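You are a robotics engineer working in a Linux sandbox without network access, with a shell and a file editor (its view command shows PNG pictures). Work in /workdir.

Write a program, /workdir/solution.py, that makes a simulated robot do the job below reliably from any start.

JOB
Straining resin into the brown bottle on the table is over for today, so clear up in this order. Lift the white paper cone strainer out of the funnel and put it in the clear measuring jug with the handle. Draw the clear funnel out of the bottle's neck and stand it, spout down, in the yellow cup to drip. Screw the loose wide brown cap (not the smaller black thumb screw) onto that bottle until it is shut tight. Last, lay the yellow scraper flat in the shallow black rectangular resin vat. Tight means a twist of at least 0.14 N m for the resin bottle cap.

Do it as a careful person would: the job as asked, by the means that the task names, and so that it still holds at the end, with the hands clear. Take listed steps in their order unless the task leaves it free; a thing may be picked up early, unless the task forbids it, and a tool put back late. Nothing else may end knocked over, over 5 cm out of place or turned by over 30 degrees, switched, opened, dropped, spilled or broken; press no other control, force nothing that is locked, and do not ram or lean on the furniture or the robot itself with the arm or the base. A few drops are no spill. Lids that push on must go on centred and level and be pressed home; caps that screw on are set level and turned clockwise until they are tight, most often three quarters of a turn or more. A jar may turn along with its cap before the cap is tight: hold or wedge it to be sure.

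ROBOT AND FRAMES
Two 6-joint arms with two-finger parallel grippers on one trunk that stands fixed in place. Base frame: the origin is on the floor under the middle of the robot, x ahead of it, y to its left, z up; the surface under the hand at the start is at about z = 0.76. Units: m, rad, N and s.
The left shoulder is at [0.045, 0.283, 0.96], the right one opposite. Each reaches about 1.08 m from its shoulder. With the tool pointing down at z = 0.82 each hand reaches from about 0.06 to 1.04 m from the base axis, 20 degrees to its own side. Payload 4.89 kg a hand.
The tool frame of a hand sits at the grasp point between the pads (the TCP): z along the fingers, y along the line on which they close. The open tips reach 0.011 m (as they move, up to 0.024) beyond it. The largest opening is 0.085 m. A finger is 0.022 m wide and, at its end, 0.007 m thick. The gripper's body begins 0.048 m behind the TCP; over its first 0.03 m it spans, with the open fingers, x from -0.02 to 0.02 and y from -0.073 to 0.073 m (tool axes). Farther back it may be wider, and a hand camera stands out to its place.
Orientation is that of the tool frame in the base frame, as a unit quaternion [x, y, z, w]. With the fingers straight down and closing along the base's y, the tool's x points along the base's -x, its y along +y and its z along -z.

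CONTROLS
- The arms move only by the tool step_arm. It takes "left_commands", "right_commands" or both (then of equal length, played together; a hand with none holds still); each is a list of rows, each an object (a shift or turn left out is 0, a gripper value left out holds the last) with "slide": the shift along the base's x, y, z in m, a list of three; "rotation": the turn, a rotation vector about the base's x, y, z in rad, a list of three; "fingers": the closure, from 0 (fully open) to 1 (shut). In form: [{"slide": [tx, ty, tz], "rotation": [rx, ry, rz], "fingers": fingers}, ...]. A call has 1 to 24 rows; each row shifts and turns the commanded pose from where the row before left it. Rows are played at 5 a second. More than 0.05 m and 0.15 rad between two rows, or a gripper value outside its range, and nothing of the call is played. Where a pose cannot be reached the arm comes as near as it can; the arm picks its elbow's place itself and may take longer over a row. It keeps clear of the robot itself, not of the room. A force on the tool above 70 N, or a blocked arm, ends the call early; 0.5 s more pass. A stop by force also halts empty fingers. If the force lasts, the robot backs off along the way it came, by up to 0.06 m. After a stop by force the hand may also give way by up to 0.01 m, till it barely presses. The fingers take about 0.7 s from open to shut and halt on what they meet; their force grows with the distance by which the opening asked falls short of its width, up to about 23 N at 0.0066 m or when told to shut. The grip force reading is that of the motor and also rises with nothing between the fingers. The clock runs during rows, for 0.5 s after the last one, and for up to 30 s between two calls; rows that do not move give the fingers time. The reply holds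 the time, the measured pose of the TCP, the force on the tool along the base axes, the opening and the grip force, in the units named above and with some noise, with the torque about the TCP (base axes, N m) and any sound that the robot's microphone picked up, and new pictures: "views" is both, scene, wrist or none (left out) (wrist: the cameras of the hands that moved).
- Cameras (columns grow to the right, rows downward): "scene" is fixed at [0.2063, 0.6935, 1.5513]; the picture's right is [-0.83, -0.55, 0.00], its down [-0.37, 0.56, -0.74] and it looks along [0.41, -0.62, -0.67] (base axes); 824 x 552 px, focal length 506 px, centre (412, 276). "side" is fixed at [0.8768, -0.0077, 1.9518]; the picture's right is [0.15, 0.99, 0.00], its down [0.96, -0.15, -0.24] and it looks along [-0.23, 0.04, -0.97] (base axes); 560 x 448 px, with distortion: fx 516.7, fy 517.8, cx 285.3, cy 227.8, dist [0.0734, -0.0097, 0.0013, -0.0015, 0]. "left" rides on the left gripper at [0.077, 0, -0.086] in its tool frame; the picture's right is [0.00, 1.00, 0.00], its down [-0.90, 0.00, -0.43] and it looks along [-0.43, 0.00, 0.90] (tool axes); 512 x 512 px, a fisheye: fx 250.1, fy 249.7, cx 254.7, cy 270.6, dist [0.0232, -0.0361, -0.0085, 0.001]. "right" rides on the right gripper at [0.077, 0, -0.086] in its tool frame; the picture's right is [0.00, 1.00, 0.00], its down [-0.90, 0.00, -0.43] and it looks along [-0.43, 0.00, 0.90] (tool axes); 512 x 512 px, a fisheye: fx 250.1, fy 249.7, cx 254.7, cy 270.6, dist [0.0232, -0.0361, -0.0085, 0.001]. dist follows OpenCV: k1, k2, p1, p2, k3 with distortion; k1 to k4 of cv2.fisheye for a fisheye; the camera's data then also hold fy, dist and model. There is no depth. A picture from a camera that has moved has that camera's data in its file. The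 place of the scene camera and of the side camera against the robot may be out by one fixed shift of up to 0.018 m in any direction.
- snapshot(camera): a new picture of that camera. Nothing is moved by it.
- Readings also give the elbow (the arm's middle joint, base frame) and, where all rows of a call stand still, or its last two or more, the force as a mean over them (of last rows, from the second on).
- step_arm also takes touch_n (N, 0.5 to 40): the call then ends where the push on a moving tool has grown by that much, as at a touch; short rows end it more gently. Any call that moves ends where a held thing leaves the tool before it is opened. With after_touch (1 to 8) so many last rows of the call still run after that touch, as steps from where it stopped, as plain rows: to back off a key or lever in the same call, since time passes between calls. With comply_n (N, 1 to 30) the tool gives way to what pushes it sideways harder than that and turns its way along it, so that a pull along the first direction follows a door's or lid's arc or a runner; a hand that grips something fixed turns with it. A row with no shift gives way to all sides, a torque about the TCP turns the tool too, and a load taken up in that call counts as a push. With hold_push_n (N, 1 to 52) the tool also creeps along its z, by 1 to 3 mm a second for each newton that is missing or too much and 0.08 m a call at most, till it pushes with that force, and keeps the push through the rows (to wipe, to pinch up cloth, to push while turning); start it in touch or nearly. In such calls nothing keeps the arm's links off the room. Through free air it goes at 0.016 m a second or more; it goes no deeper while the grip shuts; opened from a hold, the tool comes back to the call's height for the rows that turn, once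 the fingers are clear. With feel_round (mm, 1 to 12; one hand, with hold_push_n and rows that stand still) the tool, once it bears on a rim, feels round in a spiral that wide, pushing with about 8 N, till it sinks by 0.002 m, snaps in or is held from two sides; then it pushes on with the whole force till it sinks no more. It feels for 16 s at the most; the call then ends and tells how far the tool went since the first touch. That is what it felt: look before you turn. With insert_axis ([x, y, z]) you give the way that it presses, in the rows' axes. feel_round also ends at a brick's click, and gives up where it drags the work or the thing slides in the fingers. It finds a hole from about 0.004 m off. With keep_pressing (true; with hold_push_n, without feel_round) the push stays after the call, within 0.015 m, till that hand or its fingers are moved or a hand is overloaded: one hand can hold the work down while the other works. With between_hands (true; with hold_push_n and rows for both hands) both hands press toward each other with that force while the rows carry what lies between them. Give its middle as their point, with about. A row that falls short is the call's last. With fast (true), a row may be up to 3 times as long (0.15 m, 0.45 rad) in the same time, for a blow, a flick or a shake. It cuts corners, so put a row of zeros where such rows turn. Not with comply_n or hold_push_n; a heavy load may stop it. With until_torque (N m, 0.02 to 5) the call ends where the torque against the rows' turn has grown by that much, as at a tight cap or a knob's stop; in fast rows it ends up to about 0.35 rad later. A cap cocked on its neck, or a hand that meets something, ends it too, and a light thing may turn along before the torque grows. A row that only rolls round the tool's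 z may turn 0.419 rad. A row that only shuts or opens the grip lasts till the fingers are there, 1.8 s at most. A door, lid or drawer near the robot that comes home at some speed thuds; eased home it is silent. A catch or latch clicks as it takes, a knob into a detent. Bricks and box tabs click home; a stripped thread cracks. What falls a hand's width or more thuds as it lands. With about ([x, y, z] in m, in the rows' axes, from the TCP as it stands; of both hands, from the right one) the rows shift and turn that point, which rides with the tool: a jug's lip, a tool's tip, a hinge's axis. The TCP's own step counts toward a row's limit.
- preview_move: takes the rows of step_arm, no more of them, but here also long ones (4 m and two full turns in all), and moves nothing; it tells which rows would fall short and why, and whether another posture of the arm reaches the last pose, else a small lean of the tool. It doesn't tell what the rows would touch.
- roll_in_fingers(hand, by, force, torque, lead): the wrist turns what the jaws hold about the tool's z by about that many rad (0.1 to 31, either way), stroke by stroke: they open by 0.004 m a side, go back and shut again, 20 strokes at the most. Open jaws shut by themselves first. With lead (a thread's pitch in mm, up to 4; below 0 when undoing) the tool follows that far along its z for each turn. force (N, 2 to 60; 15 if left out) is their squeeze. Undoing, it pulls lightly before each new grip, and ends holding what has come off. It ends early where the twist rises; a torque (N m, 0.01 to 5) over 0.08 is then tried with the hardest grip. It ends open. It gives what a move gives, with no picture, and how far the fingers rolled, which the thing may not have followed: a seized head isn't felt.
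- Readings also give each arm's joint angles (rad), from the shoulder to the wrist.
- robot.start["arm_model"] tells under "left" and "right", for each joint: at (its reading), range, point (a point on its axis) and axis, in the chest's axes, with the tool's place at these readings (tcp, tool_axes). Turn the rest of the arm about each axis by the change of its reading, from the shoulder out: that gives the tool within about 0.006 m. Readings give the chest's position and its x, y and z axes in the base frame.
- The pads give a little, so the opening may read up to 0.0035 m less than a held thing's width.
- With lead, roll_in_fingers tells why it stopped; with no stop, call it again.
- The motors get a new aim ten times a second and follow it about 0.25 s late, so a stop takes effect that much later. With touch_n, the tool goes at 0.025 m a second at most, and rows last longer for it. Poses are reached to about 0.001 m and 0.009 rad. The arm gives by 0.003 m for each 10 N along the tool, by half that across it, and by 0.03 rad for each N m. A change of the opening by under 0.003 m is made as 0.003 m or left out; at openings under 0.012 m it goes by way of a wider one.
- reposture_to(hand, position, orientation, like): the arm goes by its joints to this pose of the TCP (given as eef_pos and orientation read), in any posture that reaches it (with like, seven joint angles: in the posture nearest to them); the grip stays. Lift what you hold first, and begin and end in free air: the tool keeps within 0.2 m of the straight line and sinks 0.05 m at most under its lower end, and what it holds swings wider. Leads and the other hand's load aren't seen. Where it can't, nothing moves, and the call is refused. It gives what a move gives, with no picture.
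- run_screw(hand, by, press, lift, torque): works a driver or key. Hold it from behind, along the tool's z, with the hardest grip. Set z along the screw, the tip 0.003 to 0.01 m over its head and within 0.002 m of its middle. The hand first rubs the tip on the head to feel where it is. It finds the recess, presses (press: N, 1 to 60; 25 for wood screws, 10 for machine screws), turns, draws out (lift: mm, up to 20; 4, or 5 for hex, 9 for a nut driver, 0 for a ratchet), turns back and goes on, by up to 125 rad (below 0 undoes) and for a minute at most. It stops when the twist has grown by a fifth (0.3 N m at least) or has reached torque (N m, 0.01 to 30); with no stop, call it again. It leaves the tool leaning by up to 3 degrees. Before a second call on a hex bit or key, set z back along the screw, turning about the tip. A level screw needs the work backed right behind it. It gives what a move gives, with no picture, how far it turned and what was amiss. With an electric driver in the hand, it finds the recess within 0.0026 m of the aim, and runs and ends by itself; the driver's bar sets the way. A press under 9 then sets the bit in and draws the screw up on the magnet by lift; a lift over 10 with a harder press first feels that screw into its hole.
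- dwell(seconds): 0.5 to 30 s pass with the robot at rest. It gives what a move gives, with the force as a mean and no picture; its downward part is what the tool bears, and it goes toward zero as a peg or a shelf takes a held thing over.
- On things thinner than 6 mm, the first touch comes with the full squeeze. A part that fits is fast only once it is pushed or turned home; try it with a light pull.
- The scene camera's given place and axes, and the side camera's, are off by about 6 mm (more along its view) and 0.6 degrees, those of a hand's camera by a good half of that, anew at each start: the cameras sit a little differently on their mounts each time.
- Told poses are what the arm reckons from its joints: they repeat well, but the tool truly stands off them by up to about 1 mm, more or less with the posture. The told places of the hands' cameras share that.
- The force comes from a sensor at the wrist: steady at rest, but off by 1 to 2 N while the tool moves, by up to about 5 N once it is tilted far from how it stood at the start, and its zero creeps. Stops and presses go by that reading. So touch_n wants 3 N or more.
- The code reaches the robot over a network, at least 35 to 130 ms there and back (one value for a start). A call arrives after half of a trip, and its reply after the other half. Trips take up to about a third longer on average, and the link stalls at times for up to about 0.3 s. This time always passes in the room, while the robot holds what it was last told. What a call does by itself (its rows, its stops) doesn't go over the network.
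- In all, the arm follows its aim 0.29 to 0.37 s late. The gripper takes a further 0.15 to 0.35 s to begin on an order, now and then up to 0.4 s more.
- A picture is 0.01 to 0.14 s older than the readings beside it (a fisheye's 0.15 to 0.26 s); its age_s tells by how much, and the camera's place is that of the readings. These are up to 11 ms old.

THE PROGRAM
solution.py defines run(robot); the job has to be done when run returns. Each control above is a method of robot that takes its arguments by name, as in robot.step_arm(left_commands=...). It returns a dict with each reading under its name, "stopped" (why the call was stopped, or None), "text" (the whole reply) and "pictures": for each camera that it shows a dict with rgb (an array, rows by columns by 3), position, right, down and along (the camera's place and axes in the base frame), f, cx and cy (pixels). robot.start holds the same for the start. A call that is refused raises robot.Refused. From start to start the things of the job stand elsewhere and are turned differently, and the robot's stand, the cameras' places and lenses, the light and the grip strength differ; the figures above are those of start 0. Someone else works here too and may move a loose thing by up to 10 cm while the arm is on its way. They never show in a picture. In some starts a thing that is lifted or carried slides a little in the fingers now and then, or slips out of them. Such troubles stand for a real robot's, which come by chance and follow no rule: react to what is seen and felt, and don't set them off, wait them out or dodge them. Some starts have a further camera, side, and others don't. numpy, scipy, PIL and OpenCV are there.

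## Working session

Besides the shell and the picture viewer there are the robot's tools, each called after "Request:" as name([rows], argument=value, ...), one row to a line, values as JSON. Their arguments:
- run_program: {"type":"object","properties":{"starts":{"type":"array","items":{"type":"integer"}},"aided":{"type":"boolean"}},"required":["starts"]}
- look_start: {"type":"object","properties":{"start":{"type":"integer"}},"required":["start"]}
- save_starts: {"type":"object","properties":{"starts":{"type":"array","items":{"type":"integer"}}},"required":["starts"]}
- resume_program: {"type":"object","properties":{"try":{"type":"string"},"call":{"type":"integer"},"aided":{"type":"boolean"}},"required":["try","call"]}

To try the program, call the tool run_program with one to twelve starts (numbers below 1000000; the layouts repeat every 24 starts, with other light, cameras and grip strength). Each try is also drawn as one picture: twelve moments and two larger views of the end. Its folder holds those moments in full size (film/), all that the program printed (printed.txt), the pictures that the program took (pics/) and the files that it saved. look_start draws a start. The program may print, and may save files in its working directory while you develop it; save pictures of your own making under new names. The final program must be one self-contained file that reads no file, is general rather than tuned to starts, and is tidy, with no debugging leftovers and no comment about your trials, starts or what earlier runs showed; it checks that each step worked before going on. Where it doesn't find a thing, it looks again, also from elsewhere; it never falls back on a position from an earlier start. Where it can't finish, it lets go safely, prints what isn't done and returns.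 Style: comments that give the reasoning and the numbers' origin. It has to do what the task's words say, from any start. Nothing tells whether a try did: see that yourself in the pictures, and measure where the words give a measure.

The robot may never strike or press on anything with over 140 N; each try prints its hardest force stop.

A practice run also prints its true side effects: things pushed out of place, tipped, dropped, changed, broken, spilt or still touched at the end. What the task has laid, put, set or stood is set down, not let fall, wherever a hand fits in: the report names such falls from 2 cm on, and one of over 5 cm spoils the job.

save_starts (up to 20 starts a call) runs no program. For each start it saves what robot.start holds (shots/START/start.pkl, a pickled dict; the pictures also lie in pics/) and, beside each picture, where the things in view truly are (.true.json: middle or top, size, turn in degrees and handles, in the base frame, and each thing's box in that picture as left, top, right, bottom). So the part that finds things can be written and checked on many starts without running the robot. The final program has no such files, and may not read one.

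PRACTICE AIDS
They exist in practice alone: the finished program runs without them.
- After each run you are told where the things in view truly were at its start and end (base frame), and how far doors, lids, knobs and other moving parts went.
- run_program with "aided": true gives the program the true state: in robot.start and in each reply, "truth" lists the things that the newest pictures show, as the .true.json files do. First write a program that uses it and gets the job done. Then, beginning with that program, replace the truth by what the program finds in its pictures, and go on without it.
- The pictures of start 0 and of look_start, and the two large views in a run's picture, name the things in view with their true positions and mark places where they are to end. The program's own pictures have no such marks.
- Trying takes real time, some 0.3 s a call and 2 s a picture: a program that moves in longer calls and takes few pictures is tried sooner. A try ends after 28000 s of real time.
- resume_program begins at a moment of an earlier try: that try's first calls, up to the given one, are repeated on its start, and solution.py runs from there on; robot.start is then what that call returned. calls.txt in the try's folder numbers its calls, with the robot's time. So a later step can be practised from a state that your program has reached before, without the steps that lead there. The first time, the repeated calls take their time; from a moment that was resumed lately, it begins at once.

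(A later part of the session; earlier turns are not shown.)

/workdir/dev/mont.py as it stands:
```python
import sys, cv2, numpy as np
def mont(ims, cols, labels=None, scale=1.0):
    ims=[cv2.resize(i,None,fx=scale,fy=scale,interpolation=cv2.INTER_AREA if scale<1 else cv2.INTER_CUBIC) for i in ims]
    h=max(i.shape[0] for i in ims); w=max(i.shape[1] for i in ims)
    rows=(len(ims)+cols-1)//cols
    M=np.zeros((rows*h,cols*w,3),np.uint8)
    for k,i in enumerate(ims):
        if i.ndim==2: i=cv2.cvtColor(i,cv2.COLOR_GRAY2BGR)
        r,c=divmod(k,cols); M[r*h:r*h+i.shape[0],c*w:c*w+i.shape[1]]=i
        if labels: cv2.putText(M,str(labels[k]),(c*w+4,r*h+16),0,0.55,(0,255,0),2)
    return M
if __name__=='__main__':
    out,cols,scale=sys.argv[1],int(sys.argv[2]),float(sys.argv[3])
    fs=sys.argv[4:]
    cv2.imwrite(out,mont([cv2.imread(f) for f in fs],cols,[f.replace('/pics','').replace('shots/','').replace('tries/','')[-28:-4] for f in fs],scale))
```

```bash
cd /workdir; ls; ls dev runs; cat dev/util.py; cat dev/mini.py; cat dev/cal.py
```

```text
dev
out
pics
runs
shots
solution.py
start0
dev:
cal.py
crops.py
mini.py
mont.py
util.py

runs:
003_start0
004_start0
005_start0
006_start0
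006_start1
006_start20
007_start0
008_start0
009_start0
010_start0
011_start14
011_start15
011_start16
011_start2
011_start6
011_start7
import pickle, json, glob, numpy as np, cv2, sys, os
sys.path.insert(0,'/workdir/dev')
from mont import mont
def start(i): return pickle.load(open(f'/workdir/shots/{i}/start.pkl','rb'))
def truth(i):
    T={}
    for j in (i%24,i%24+24,i):
        for f in glob.glob(f'/workdir/shots/{j}/pics/*.true.json'):
            for t in json.load(open(f))['things']: T[t['name']]=t
    return T
def project(p,X):
    X=np.asarray(X,float); d=X-np.asarray(p['position'])
    x,y,z=d@np.asarray(p['right']),d@np.asarray(p['down']),d@np.asarray(p['along'])
    m=p.get('model'); fy=p.get('fy',p['f'])
    if m=='fisheye':
        r=np.hypot(x,y)+1e-12; t=np.arctan2(r,z); k=p['dist']; t2=t*t
        s=t*(1+t2*(k[0]+t2*(k[1]+t2*(k[2]+t2*k[3]))))/r
        u,v=x*s,y*s
    else:
        u,v=x/z,y/z
        if m=='radial':
            k=p['dist']; r2=u*u+v*v; g=1+k[0]*r2+k[1]*r2*r2+k[4]*r2**3
            u,v=u*g+2*k[2]*u*v+k[3]*(r2+2*u*u), v*g+k[2]*(r2+2*v*v)+2*k[3]*u*v
    return np.stack([p['f']*u+p['cx'],fy*v+p['cy']],-1)
def ray(p,uv):
    uv=np.asarray(uv,float); m=p.get('model'); fy=p.get('fy',p['f'])
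    u=(uv[...,0]-p['cx'])/p['f']; v=(uv[...,1]-p['cy'])/fy
    if m=='fisheye':
        rd=np.hypot(u,v)+1e-12; k=p['dist']; t=rd.copy()
        for _ in range(12):
            t2=t*t; t=rd/(1+t2*(k[0]+t2*(k[1]+t2*(k[2]+t2*k[3]))))
        d=np.stack([np.sin(t)*u/rd,np.sin(t)*v/rd,np.cos(t)],-1)
    else:
        if m=='radial':
            k=p['dist']; u0,v0=u,v
            for _ in range(10):
                r2=u*u+v*v; g=1+k[0]*r2+k[1]*r2*r2
                u,v=(u0-2*k[2]*u*v-k[3]*(r2+2*u*u))/g,(v0-k[2]*(r2+2*v*v)-2*k[3]*u*v)/g
        d=np.stack([u,v,np.ones_like(u)],-1); d/=np.linalg.norm(d,axis=-1,keepdims=True)
    return d@np.stack([p['right'],p['down'],p['along']])
def onplane(p,uv,z):
    d=ray(p,uv); return np.asarray(p['position'])+d*((z-p['position'][2])/d[...,2])[...,None]
def ortho(p,z,x0,x1,y0,y1,res):
    xs=np.arange(x1,x0,-res); ys=np.arange(y1,y0,-res)
    X=np.stack([*np.meshgrid(xs,ys,indexing='ij'),np.full((len(xs),len(ys)),z)],-1)
    uv=project(p,X).astype(np.float32)
    return cv2.remap(p['rgb'],uv[...,0],uv[...,1],cv2.INTER_CUBIC)
def bgr(a): return np.ascontiguousarray(a[...,::-1])
def tri(obs):
    A=np.zeros((3,3)); b=np.zeros(3)
    for p,uv in obs:
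        d=ray(p,uv); M=np.eye(3)-np.outer(d,d); A+=M; b+=M@np.asarray(p['position'])
    return np.linalg.solve(A,b)
def load(f):
    f=f[:-4] if f.endswith('.png') else f
    p=json.load(open(f+'.json'))
    for k in ('position','right','down','along','dist'):
        if k in p: p[k]=np.array(p[k],float)
    p['rgb']=cv2.imread(f+'.png')[...,::-1].copy(); return p
def elev(p,c,z0,z1,w,res,grid=0.01):
    "view on the upright plane through c that faces the camera"
    d=np.array([c[0],c[1],0])-np.array([*p['position'][:2],0]); d/=np.linalg.norm(d); r=np.array([d[1],-d[0],0])
    zs=np.arange(z1,z0,-res); ss=np.arange(-w,w,res)
    X=np.array([c[0],c[1],0])+ss[None,:,None]*r+zs[:,None,None]*np.array([0,0,1.])
    uv=project(p,X).astype(np.float32); im=bgr(cv2.remap(p['rgb'],uv[...,0],uv[...,1],cv2.INTER_CUBIC))
    if grid:
        for z in np.arange(np.ceil(z0/grid)*grid,z1,grid):
            y=int(round((z1-z)/res)); cv2.line(im,(0,y),(6,y),(0,255,0)); cv2.putText(im,f'{z*1000:.0f}',(8,y+4),0,0.35,(0,255,0))
            for s in np.arange(-np.floor(w/grid)*grid,w,grid): im[min(y,len(zs)-1),min(int(round((s+w)/res)),len(ss)-1)]=(0,255,0) if abs(s)>1e-6 else (0,0,255)
    return im
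def top(p,c,z,w,res,grid=0.01):
    im=bgr(ortho(p,z,c[0]-w,c[0]+w,c[1]-w,c[1]+w,res)); n=im.shape[0]
    if grid:
        for a in np.arange(-np.floor(w/grid)*grid,w,grid):
            for b in np.arange(-np.floor(w/grid)*grid,w,grid):
                im[min(int(round((a+w)/res)),n-1),min(int(round((b+w)/res)),im.shape[1]-1)]=(0,255,0) if abs(a)+abs(b)>1e-6 else (0,0,255)
    return im
from scipy.spatial.transform import Rotation as Rot
from scipy.optimize import least_squares
def shifted(p,q):
    B=np.stack([p['right'],p['down'],p['along']]); p=dict(p)
    p['position']=p['position']+q[:3]@B
    p['right'],p['down'],p['along']=Rot.from_rotvec(q[3:6]).as_matrix().T@B
    return p
Q0={'left':np.r_[np.array([1.13,0.41,-1.21])/1000,np.radians([-0.25,0.1,-0.28])],'right':np.r_[np.array([2.6,1.5,6.45])/1000,np.radians([0.06,0.65,-0.11])]}
def load0(f):
    "pictures of start 0, calibrated"
    return shifted(load(f),Q0['left' if 'left' in f else 'right'])
def world(i):
    "true xy (and yaw) of the things of layout i"
    T=truth(i); W={}
    W['bottle']=np.array(T['grey resin bottle']['centre'][:2]); W['syaw']=np.radians(T['paint strainer']['yaw'])
    j=T['measuring jug']; a=np.radians(j['yaw']); W['jug']=np.array(j['centre'][:2])-0.0145*np.array([np.cos(a),np.sin(a)]); W['jyaw']=a
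    W['cup']=np.array(T['plastic beaker']['top'][:2]) if 'plastic beaker' in T else np.array(T['plastic cup']['centre'][:2])
    W['vat']=np.array(T['vat']['top'][:2]); W['vyaw']=np.radians(T['vat']['yaw'])
    W['scraper']=np.array(T['plastic scraper']['centre'][:2]); W['cyaw']=np.radians(T['plastic scraper']['yaw'])
    return W
import numpy as np, pickle, time
from scipy.spatial.transform import Rotation as Rot
DOWN=np.diag([-1.,1,-1])
def Rz(a): return Rot.from_rotvec([0,0,a]).as_matrix()
def tool(yaw=0.,tilt=0.,az=0.):
    "tool down, turned by yaw, then leaned by tilt so that it points toward azimuth az"
    return Rot.from_rotvec(tilt*np.array([np.sin(az),-np.cos(az),0])).as_matrix()@Rz(yaw)@DOWN
class Bot:
    def __init__(s,robot): s.r=robot; s.last=robot.start
    def pose(s,h): return np.array(s.last[h+'_eef_pos']),Rot.from_quat(s.last[h+'_orientation']).as_matrix()
    def move(s,h,p=None,R=None,fingers=None,step=0.04,turn=0.12,**kw):
        p0,R0=s.pose(h)
        p=p0 if p is None else np.asarray(p,float); R=R0 if R is None else R
        d=p-p0; w=Rot.from_matrix(R@R0.T).as_rotvec()
        n=max(1,int(np.ceil(max(np.linalg.norm(d)/step,np.linalg.norm(w)/turn))))
        row={'slide':(d/n).tolist(),'rotation':(w/n).tolist()}
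        if fingers is not None: row['fingers']=fingers
        while n>0:
            k=min(n,24); n-=k
            s.last=s.r.step_arm(**{h+'_commands':[row]*k},**kw)
            if s.last['stopped']: print('stopped',s.last['stopped']); break
        print(h,'at',np.round(s.pose(h)[0],4),'err',np.round(s.pose(h)[0]-p,4),'F',s.last[h+'_force'],'w',s.last[h+'_width'],'t',s.last['time'])
        return s.last
    def grip(s,h,f,**kw):
        s.last=s.r.step_arm(**{h+'_commands':[{'fingers':f}]},**kw); print('grip',f,s.last[h+'_width'],s.last[h+'_finger_force'],s.last[h+'_force'],s.last['stopped']); return s.last
    def snap(s,c):
        s.last=s.r.dwell(seconds=0.5)
        return s.r.snapshot(camera=c)
def unit(v): return v/np.linalg.norm(v)
def rim(th,yaw):
    r=0.0771+0.0031*np.cos(2*th); z=0.1151-0.0105*np.cos(2*th)-0.0013*np.cos(4*th)
    return np.array([r*np.cos(th+yaw),r*np.sin(th+yaw),z])
def F(w): return 1-w/0.087
def things(r):
    t=r.get('truth') or []
    if isinstance(t,dict): t=t.get('things',t)
    return {x['name']:x for x in t}
def quiet():
    import builtins
    pr=builtins.print
    def q(*a,**k):
        if a and isinstance(a[0],str) and a[0] in ('left','right','grip'): return
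        pr(*a,**k)
    globals()['print']=q
def pinch_strainer(b,T,az=np.radians(170)):
    s=T['paint strainer']; apex=np.array([*s['centre'][:2],0.917]); yaw=np.radians(s['yaw']); th=az-yaw
    g=rim(th,yaw); t=rim(th+.01,yaw)-g; z=-unit(g); y=unit(np.cross(g,t)); R=np.stack([np.cross(y,z),y,z],1)
    if R[1,0]<0: R=R@Rz(np.pi)
    p=apex+g+0.004*z
    b.move('left',[*(p-0.07*z)[:2],1.13],R,fingers=F(0.03)); b.move('left',p-0.07*z,R)
    b.move('left',p,R,step=0.015)
    print('theta',round(np.degrees(th)%360))
    return p,R,apex,yaw
def log(b,tag,c0,yaw,names=('funnel',),cam='left'):
    T=things(b.r.snapshot(camera=cam))
    if 'funnel' not in T: T=things(b.r.snapshot(camera='scene'))
    out=[]
    for n in names:
        f=T.get(n)
        out.append(None if f is None else ((Rz(-yaw)@(np.array(f['centre'])-c0)*1000).round().astype(int).tolist(),f['tilt'],round(f['yaw']-np.degrees(yaw))))
    print(tag,'t',b.last['time'],out,b.last['left_width'])
import sys,time; sys.path.insert(0,'/workdir/dev')
from util import *
from scipy.optimize import least_squares
from scipy.spatial.transform import Rotation as Rot
def shifted(p,q):
    B=np.stack([p['right'],p['down'],p['along']]); p=dict(p)
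    p['position']=p['position']+q[:3]@B
    p['right'],p['down'],p['along']=Rot.from_rotvec(q[3:6]).as_matrix().T@B
    return p
def calib(ps,verbose=True):
    q=np.zeros(7); res=0.0015; x0,x1,y0,y1=0.40,1.05,-0.6,0.6
    for it in range(2):
        G=[]
        for p in ps:
            pp=shifted(p,q); im=ortho(pp,0.76,x0,x1,y0,y1,res).astype(np.float32)
            xs=np.arange(x1,x0,-res); ys=np.arange(y1,y0,-res); X=np.stack([*np.meshgrid(xs,ys,indexing='ij'),np.full((len(xs),len(ys)),0.76)],-1)
            d=X-pp['position']; dist=np.linalg.norm(d,axis=-1); uv=project(pp,X)
            ok=(d@pp['along']/dist>0.6)&(-d[...,2]/dist>0.6)&(uv[...,1]<300)
            s=cv2.GaussianBlur(im,(0,0),1.5); ok&=(s[...,0]>1.25*s[...,1])&(s[...,1]>s[...,2])
            g=np.log(im.sum(-1)+30); g=cv2.GaussianBlur(g,(0,0),1.2)-cv2.GaussianBlur(g,(0,0),6)
            G.append((g,ok,pp,X))
        M=[]; h=18; w=9 if it==0 else 3
        for a in range(len(ps)):
            for b in range(a+1,len(ps)):
                ga,oa,pa,X=G[a]; gb,ob,pb,_=G[b]; both=cv2.blur((oa&ob).astype(np.float32),(2*h+13,2*h+13))
                for i in range(h+w,ga.shape[0]-h-w,h):
                    for j in range(h+w,ga.shape[1]-h-w,h):
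                        if both[i,j]<0.95: continue
                        c=cv2.matchTemplate(gb[i-h-w:i+h+w+1,j-h-w:j+h+w+1],ga[i-h:i+h+1,j-h:j+h+1],cv2.TM_CCOEFF_NORMED)
                        u,v=np.unravel_index(c.argmax(),c.shape)
                        if c[u,v]<0.6 or min(u,v)==0 or max(u,v)==2*w: continue
                        g=np.array([c[u+1,v]-c[u-1,v],c[u,v+1]-c[u,v-1]])/2
                        xy=(c[u+1,v+1]+c[u-1,v-1]-c[u+1,v-1]-c[u-1,v+1])/4
                        H=-np.array([[c[u+1,v]+c[u-1,v]-2*c[u,v],xy],[xy,c[u,v+1]+c[u,v-1]-2*c[u,v]]])
                        if np.linalg.eigvalsh(H)[0]<=1e-3: continue
                        s=np.array([u-w,v-w])+np.linalg.solve(H,g)
                        M.append((a,b,project(pa,X[i,j]),project(pb,X[i,j]-np.array([*s,0])*res),np.linalg.cholesky(H/(1.05-c[u,v])).T))
        A=np.array([m[0] for m in M]); B=np.array([m[1] for m in M]); UA=np.array([m[2] for m in M]); UB=np.array([m[3] for m in M]); W=np.array([m[4] for m in M])
        def f(q,raw=False):
            PA=np.zeros((len(M),3)); PB=PA.copy()
            for k,p in enumerate(ps):
                pp=shifted(p,q); PA[A==k]=onplane(pp,UA[A==k],0.76+q[6]); PB[B==k]=onplane(pp,UB[B==k],0.76+q[6])
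            e=(PA-PB)[:,:2]*1000
            if raw: return e
            return np.r_[np.einsum('nij,nj->ni',W,e).ravel(),q[:3]/0.004,q[3:6]/0.008,q[6]/ZS]
        r=least_squares(f,q,loss='soft_l1',f_scale=0.3,x_scale=0.001); q=r.x
        if verbose: print(len(M),'mm',(q[:3]*1000).round(2),'deg',np.degrees(q[3:6]).round(2),'dz',round(q[6]*1000,2),'med err before',np.median(np.linalg.norm(f(q*0,1),axis=1)).round(2),'after',np.median(np.linalg.norm(f(q,1),axis=1)).round(2))
    return q
ZS=0.005
if __name__=='__main__':
  for ZS in (0.005,0.00001):
    for h in ('left','right'):
        fs=sorted(glob.glob(f'/workdir/runs/004_start0/pics/*_{h}.png'))[:4]
        t=time.time(); calib([load(f) for f in fs]); print(time.time()-t)
    calib([load(f) for f in sorted(glob.glob('/workdir/runs/003_start0/pics/*_right.png'))])
```

```bash
cd /workdir; cat solution.py | tail -60; ls runs/011_start16 runs/011_start16/pics; cat runs/011_start16/truth.json | head -c 3000
```

```text
        n=max(1,int(np.ceil(max(np.linalg.norm(d)/step,np.linalg.norm(w)/turn))))
        row={'slide':(d/n).tolist(),'rotation':(w/n).tolist()}
        if fingers is not None: row['fingers']=fingers
        while n>0:
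            k=min(n,24); n-=k
            s.last=s.r.step_arm(**{h+'_commands':[row]*k},**kw)
            if s.last['stopped']: print('stopped',s.last['stopped']); break
        print(h,'at',np.round(s.pose(h)[0],4),'err',np.round(s.pose(h)[0]-p,4),'F',s.last[h+'_force'],'w',s.last[h+'_width'],'t',s.last['time'])
        return s.last
    def grip(s,h,f,**kw):
        s.last=s.r.step_arm(**{h+'_commands':[{'fingers':f}]},**kw); print('grip',f,s.last[h+'_width'],s.last[h+'_finger_force'],s.last[h+'_force'],s.last['stopped']); return s.last
    def snap(s,c):
        s.last=s.r.dwell(seconds=0.5)
        return s.r.snapshot(camera=c)
def unit(v): return v/np.linalg.norm(v)
def rim(th,yaw):
    r=0.0771+0.0031*np.cos(2*th); z=0.1151-0.0105*np.cos(2*th)-0.0013*np.cos(4*th)
    return np.array([r*np.cos(th+yaw),r*np.sin(th+yaw),z])
def F(w): return 1-w/0.087
def things(r):
    t=r.get('truth') or []
    if isinstance(t,dict): t=t.get('things',t)
    return {x['name']:x for x in t}
def quiet():
    import builtins
    pr=builtins.print
    def q(*a,**k):
        if a and isinstance(a[0],str) and a[0] in ('left','right','grip'): return
        pr(*a,**k)
    globals()['print']=q
def pinch_strainer(b,T,az=np.radians(170)):
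    s=T['paint strainer']; apex=np.array([*s['centre'][:2],0.917]); yaw=np.radians(s['yaw']); th=az-yaw
    g=rim(th,yaw); t=rim(th+.01,yaw)-g; z=-unit(g); y=unit(np.cross(g,t)); R=np.stack([np.cross(y,z),y,z],1)
    if R[1,0]<0: R=R@Rz(np.pi)
    p=apex+g+0.004*z
    b.move('left',[*(p-0.07*z)[:2],1.13],R,fingers=F(0.03)); b.move('left',p-0.07*z,R)
    b.move('left',p,R,step=0.015)
    print('theta',round(np.degrees(th)%360))
    return p,R,apex,yaw
def log(b,tag,c0,yaw,names=('funnel',),cam='left'):
    T=things(b.r.snapshot(camera=cam))
    if 'funnel' not in T: T=things(b.r.snapshot(camera='scene'))
    out=[]
    for n in names:
        f=T.get(n)
        out.append(None if f is None else ((Rz(-yaw)@(np.array(f['centre'])-c0)*1000).round().astype(int).tolist(),f['tilt'],round(f['yaw']-np.degrees(yaw))))
    print(tag,'t',b.last['time'],out,b.last['left_width'])
import json
def both(b,goals,ALL):
    P={h:b.pose(h) for h in goals}; D={h:(np.array(goals[h][0])-P[h][0],Rot.from_matrix(goals[h][1]@P[h][1].T).as_rotvec()) for h in goals}
    n=int(np.ceil(max(max(np.linalg.norm(d)/0.045,np.linalg.norm(w)/0.14) for d,w in D.values())))
    b.last=b.r.step_arm(**{h+'_commands':[{'slide':(d/n).tolist(),'rotation':(w/n).tolist()}]*n+[{}]*2 for h,(d,w) in D.items()},views='wrist')
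    ALL.update(things(b.last))
    if b.last['stopped']: print(b.last['stopped'])
def run(robot):
    b=Bot(robot); ALL=things(robot.start)
    V=[((0.55,0.30,1.13),-1.3,0.15),((0.60,0.46,1.15),-0.25,0.55),((0.58,0.20,1.28),0,1.1),((0.60,0.17,1.15),0,0.5),((0.56,0.20,1.13),1.3,0.15)]
    for p,yaw,lean in V:
        both(b,{h:([p[0],p[1]*s,p[2]],tool(yaw*s,lean,yaw*s)) for h,s in (('left',1),('right',-1))},ALL)
    json.dump(ALL,open('truth.json','w'))
runs/011_start16:
calls.txt
film
film.png
pics
printed.txt
solution.py
truth.json

runs/011_start16/pics:
000_left.json
000_left.png
000_right.json
000_right.png
000_scene.json
000_scene.png
000_side.json
000_side.png
001_left.json
001_left.png
001_right.json
001_right.png
002_left.json
002_left.png
002_right.json
002_right.png
004_left.json
004_left.png
004_right.json
004_right.png
005_left.json
005_left.png
005_right.json
005_right.png
006_left.json
006_left.png
006_right.json
006_right.png
{"paint strainer": {"name": "paint strainer", "centre": [0.901, 0.024, 0.98], "size": [0.184, 0.146, 0.122], "yaw": -41.0, "tilt": 0, "foot_top_z": [0.919, 1.041]}, "measuring jug": {"name": "measuring jug", "centre": [0.609, 0.222, 0.832], "size": [0.173, 0.12, 0.145], "yaw": -145.0, "tilt": 0, "foot_top_z": [0.76, 0.905], "handles": [[0.543, 0.176, 0.84]]}, "funnel": {"name": "funnel", "centre": [0.904, 0.021, 0.934], "size": [0.097, 0.088, 0.086], "yaw": -41.0, "tilt": 0, "foot_top_z": [0.891, 0.977]}, "plastic beaker": {"name": "plastic beaker", "top": [0.705, -0.184, 0.764], "size": [0.039, 0.039], "yaw": 5.0}, "grey resin bottle": {"name": "grey resin bottle", "centre": [0.901, 0.024, 0.844], "size": [0.075, 0.075, 0.168], "yaw": -83.0, "tilt": 0, "foot_top_z": [0.76, 0.928]}, "plastic scraper": {"name": "plastic scraper", "centre":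 [1.008, -0.305, 0.765], "size": [0.142, 0.042, 0.01], "yaw": -39.0, "tilt": 0, "foot_top_z": [0.76, 0.77]}, "vat": {"name": "vat", "top": [0.654, -0.431, 0.764], "size": [0.15, 0.094], "yaw": 80.0}, "plastic cup": {"name": "plastic cup", "centre": [0.705, -0.184, 0.81], "size": [0.074, 0.072, 0.1], "yaw": 5.0, "tilt": 0, "foot_top_z": [0.76, 0.86]}, "resin vat": {"name": "resin vat", "centre": [0.654, -0.431, 0.773], "size": [0.181, 0.11, 0.027], "yaw": 80.0, "tilt": 0, "foot_top_z": [0.76, 0.787]}, "wash tub lid": {"name": "wash tub lid", "centre": [0.815, -0.512, 0.852], "size": [0.159, 0.134, 0.028], "yaw": -90.0, "tilt": 0, "foot_top_z": [0.838, 0.866]}, "spray trigger": {"name": "spray trigger", "centre": [0.921, -0.466, 0.924], "handles": [[0.918, -0.464, 0.911]], "moves": "turns", "axis": [-0.5, -0.87, 0.0], "pivot": [0.929, -0.47, 0.945], "now": -0.0, "shut_open": [0.0, 26.0]}, "alcohol wash tub": {"name": "alcohol wash tub", "centre": [0.815, -0.512, 0.802], "size": [0.15, 0.125, 0.085], "yaw": -90.0, "tilt": 0, "foot_top_z": [0.76, 0.845]}, "printed plaque": {"name": "printed plaque", "centre": [0.903, 0.441, 0.844], "size": [0.085, 0.005, 0.067], "yaw": -121.0, "tilt": 14, "foot_top_z": [0.811, 0.877]}, "small easel": {"name": "small easel", "centre": [0.902, 0.442, 0.821], "size": [0.066, 0.036, 0.122], "yaw": -121.0, "tilt": 0, "foot_top_z": [0.76, 0.882]}}
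```

```bash
cd /workdir; cat dev/mont.py dev/crops.py; python dev/mont.py out/m1.png 4 0.8 runs/011_start16/pics/00*_left.png runs/011_start16/pics/00*_right.png
```

```text
import sys, cv2, numpy as np
def mont(ims, cols, labels=None, scale=1.0):
    ims=[cv2.resize(i,None,fx=scale,fy=scale,interpolation=cv2.INTER_AREA if scale<1 else cv2.INTER_CUBIC) for i in ims]
    h=max(i.shape[0] for i in ims); w=max(i.shape[1] for i in ims)
    rows=(len(ims)+cols-1)//cols
    M=np.zeros((rows*h,cols*w,3),np.uint8)
    for k,i in enumerate(ims):
        if i.ndim==2: i=cv2.cvtColor(i,cv2.COLOR_GRAY2BGR)
        r,c=divmod(k,cols); M[r*h:r*h+i.shape[0],c*w:c*w+i.shape[1]]=i
        if labels: cv2.putText(M,str(labels[k]),(c*w+4,r*h+16),0,0.55,(0,255,0),2)
    return M
if __name__=='__main__':
    out,cols,scale=sys.argv[1],int(sys.argv[2]),float(sys.argv[3])
    fs=sys.argv[4:]
    cv2.imwrite(out,mont([cv2.imread(f) for f in fs],cols,[f.replace('/pics','').replace('shots/','').replace('tries/','')[-28:-4] for f in fs],scale))
import sys; sys.path.insert(0,'/workdir/dev')
from util import *
# crops.py out cols scale x0,y0,x1,y1 files
x0,y0,x1,y1=map(int,sys.argv[4].split(','))
fs=sys.argv[5:]
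cv2.imwrite(sys.argv[1],mont([cv2.imread(f)[y0:y1,x0:x1] for f in fs],int(sys.argv[2]),[os.path.basename(f)[:-4] for f in fs],float(sys.argv[3])))
```

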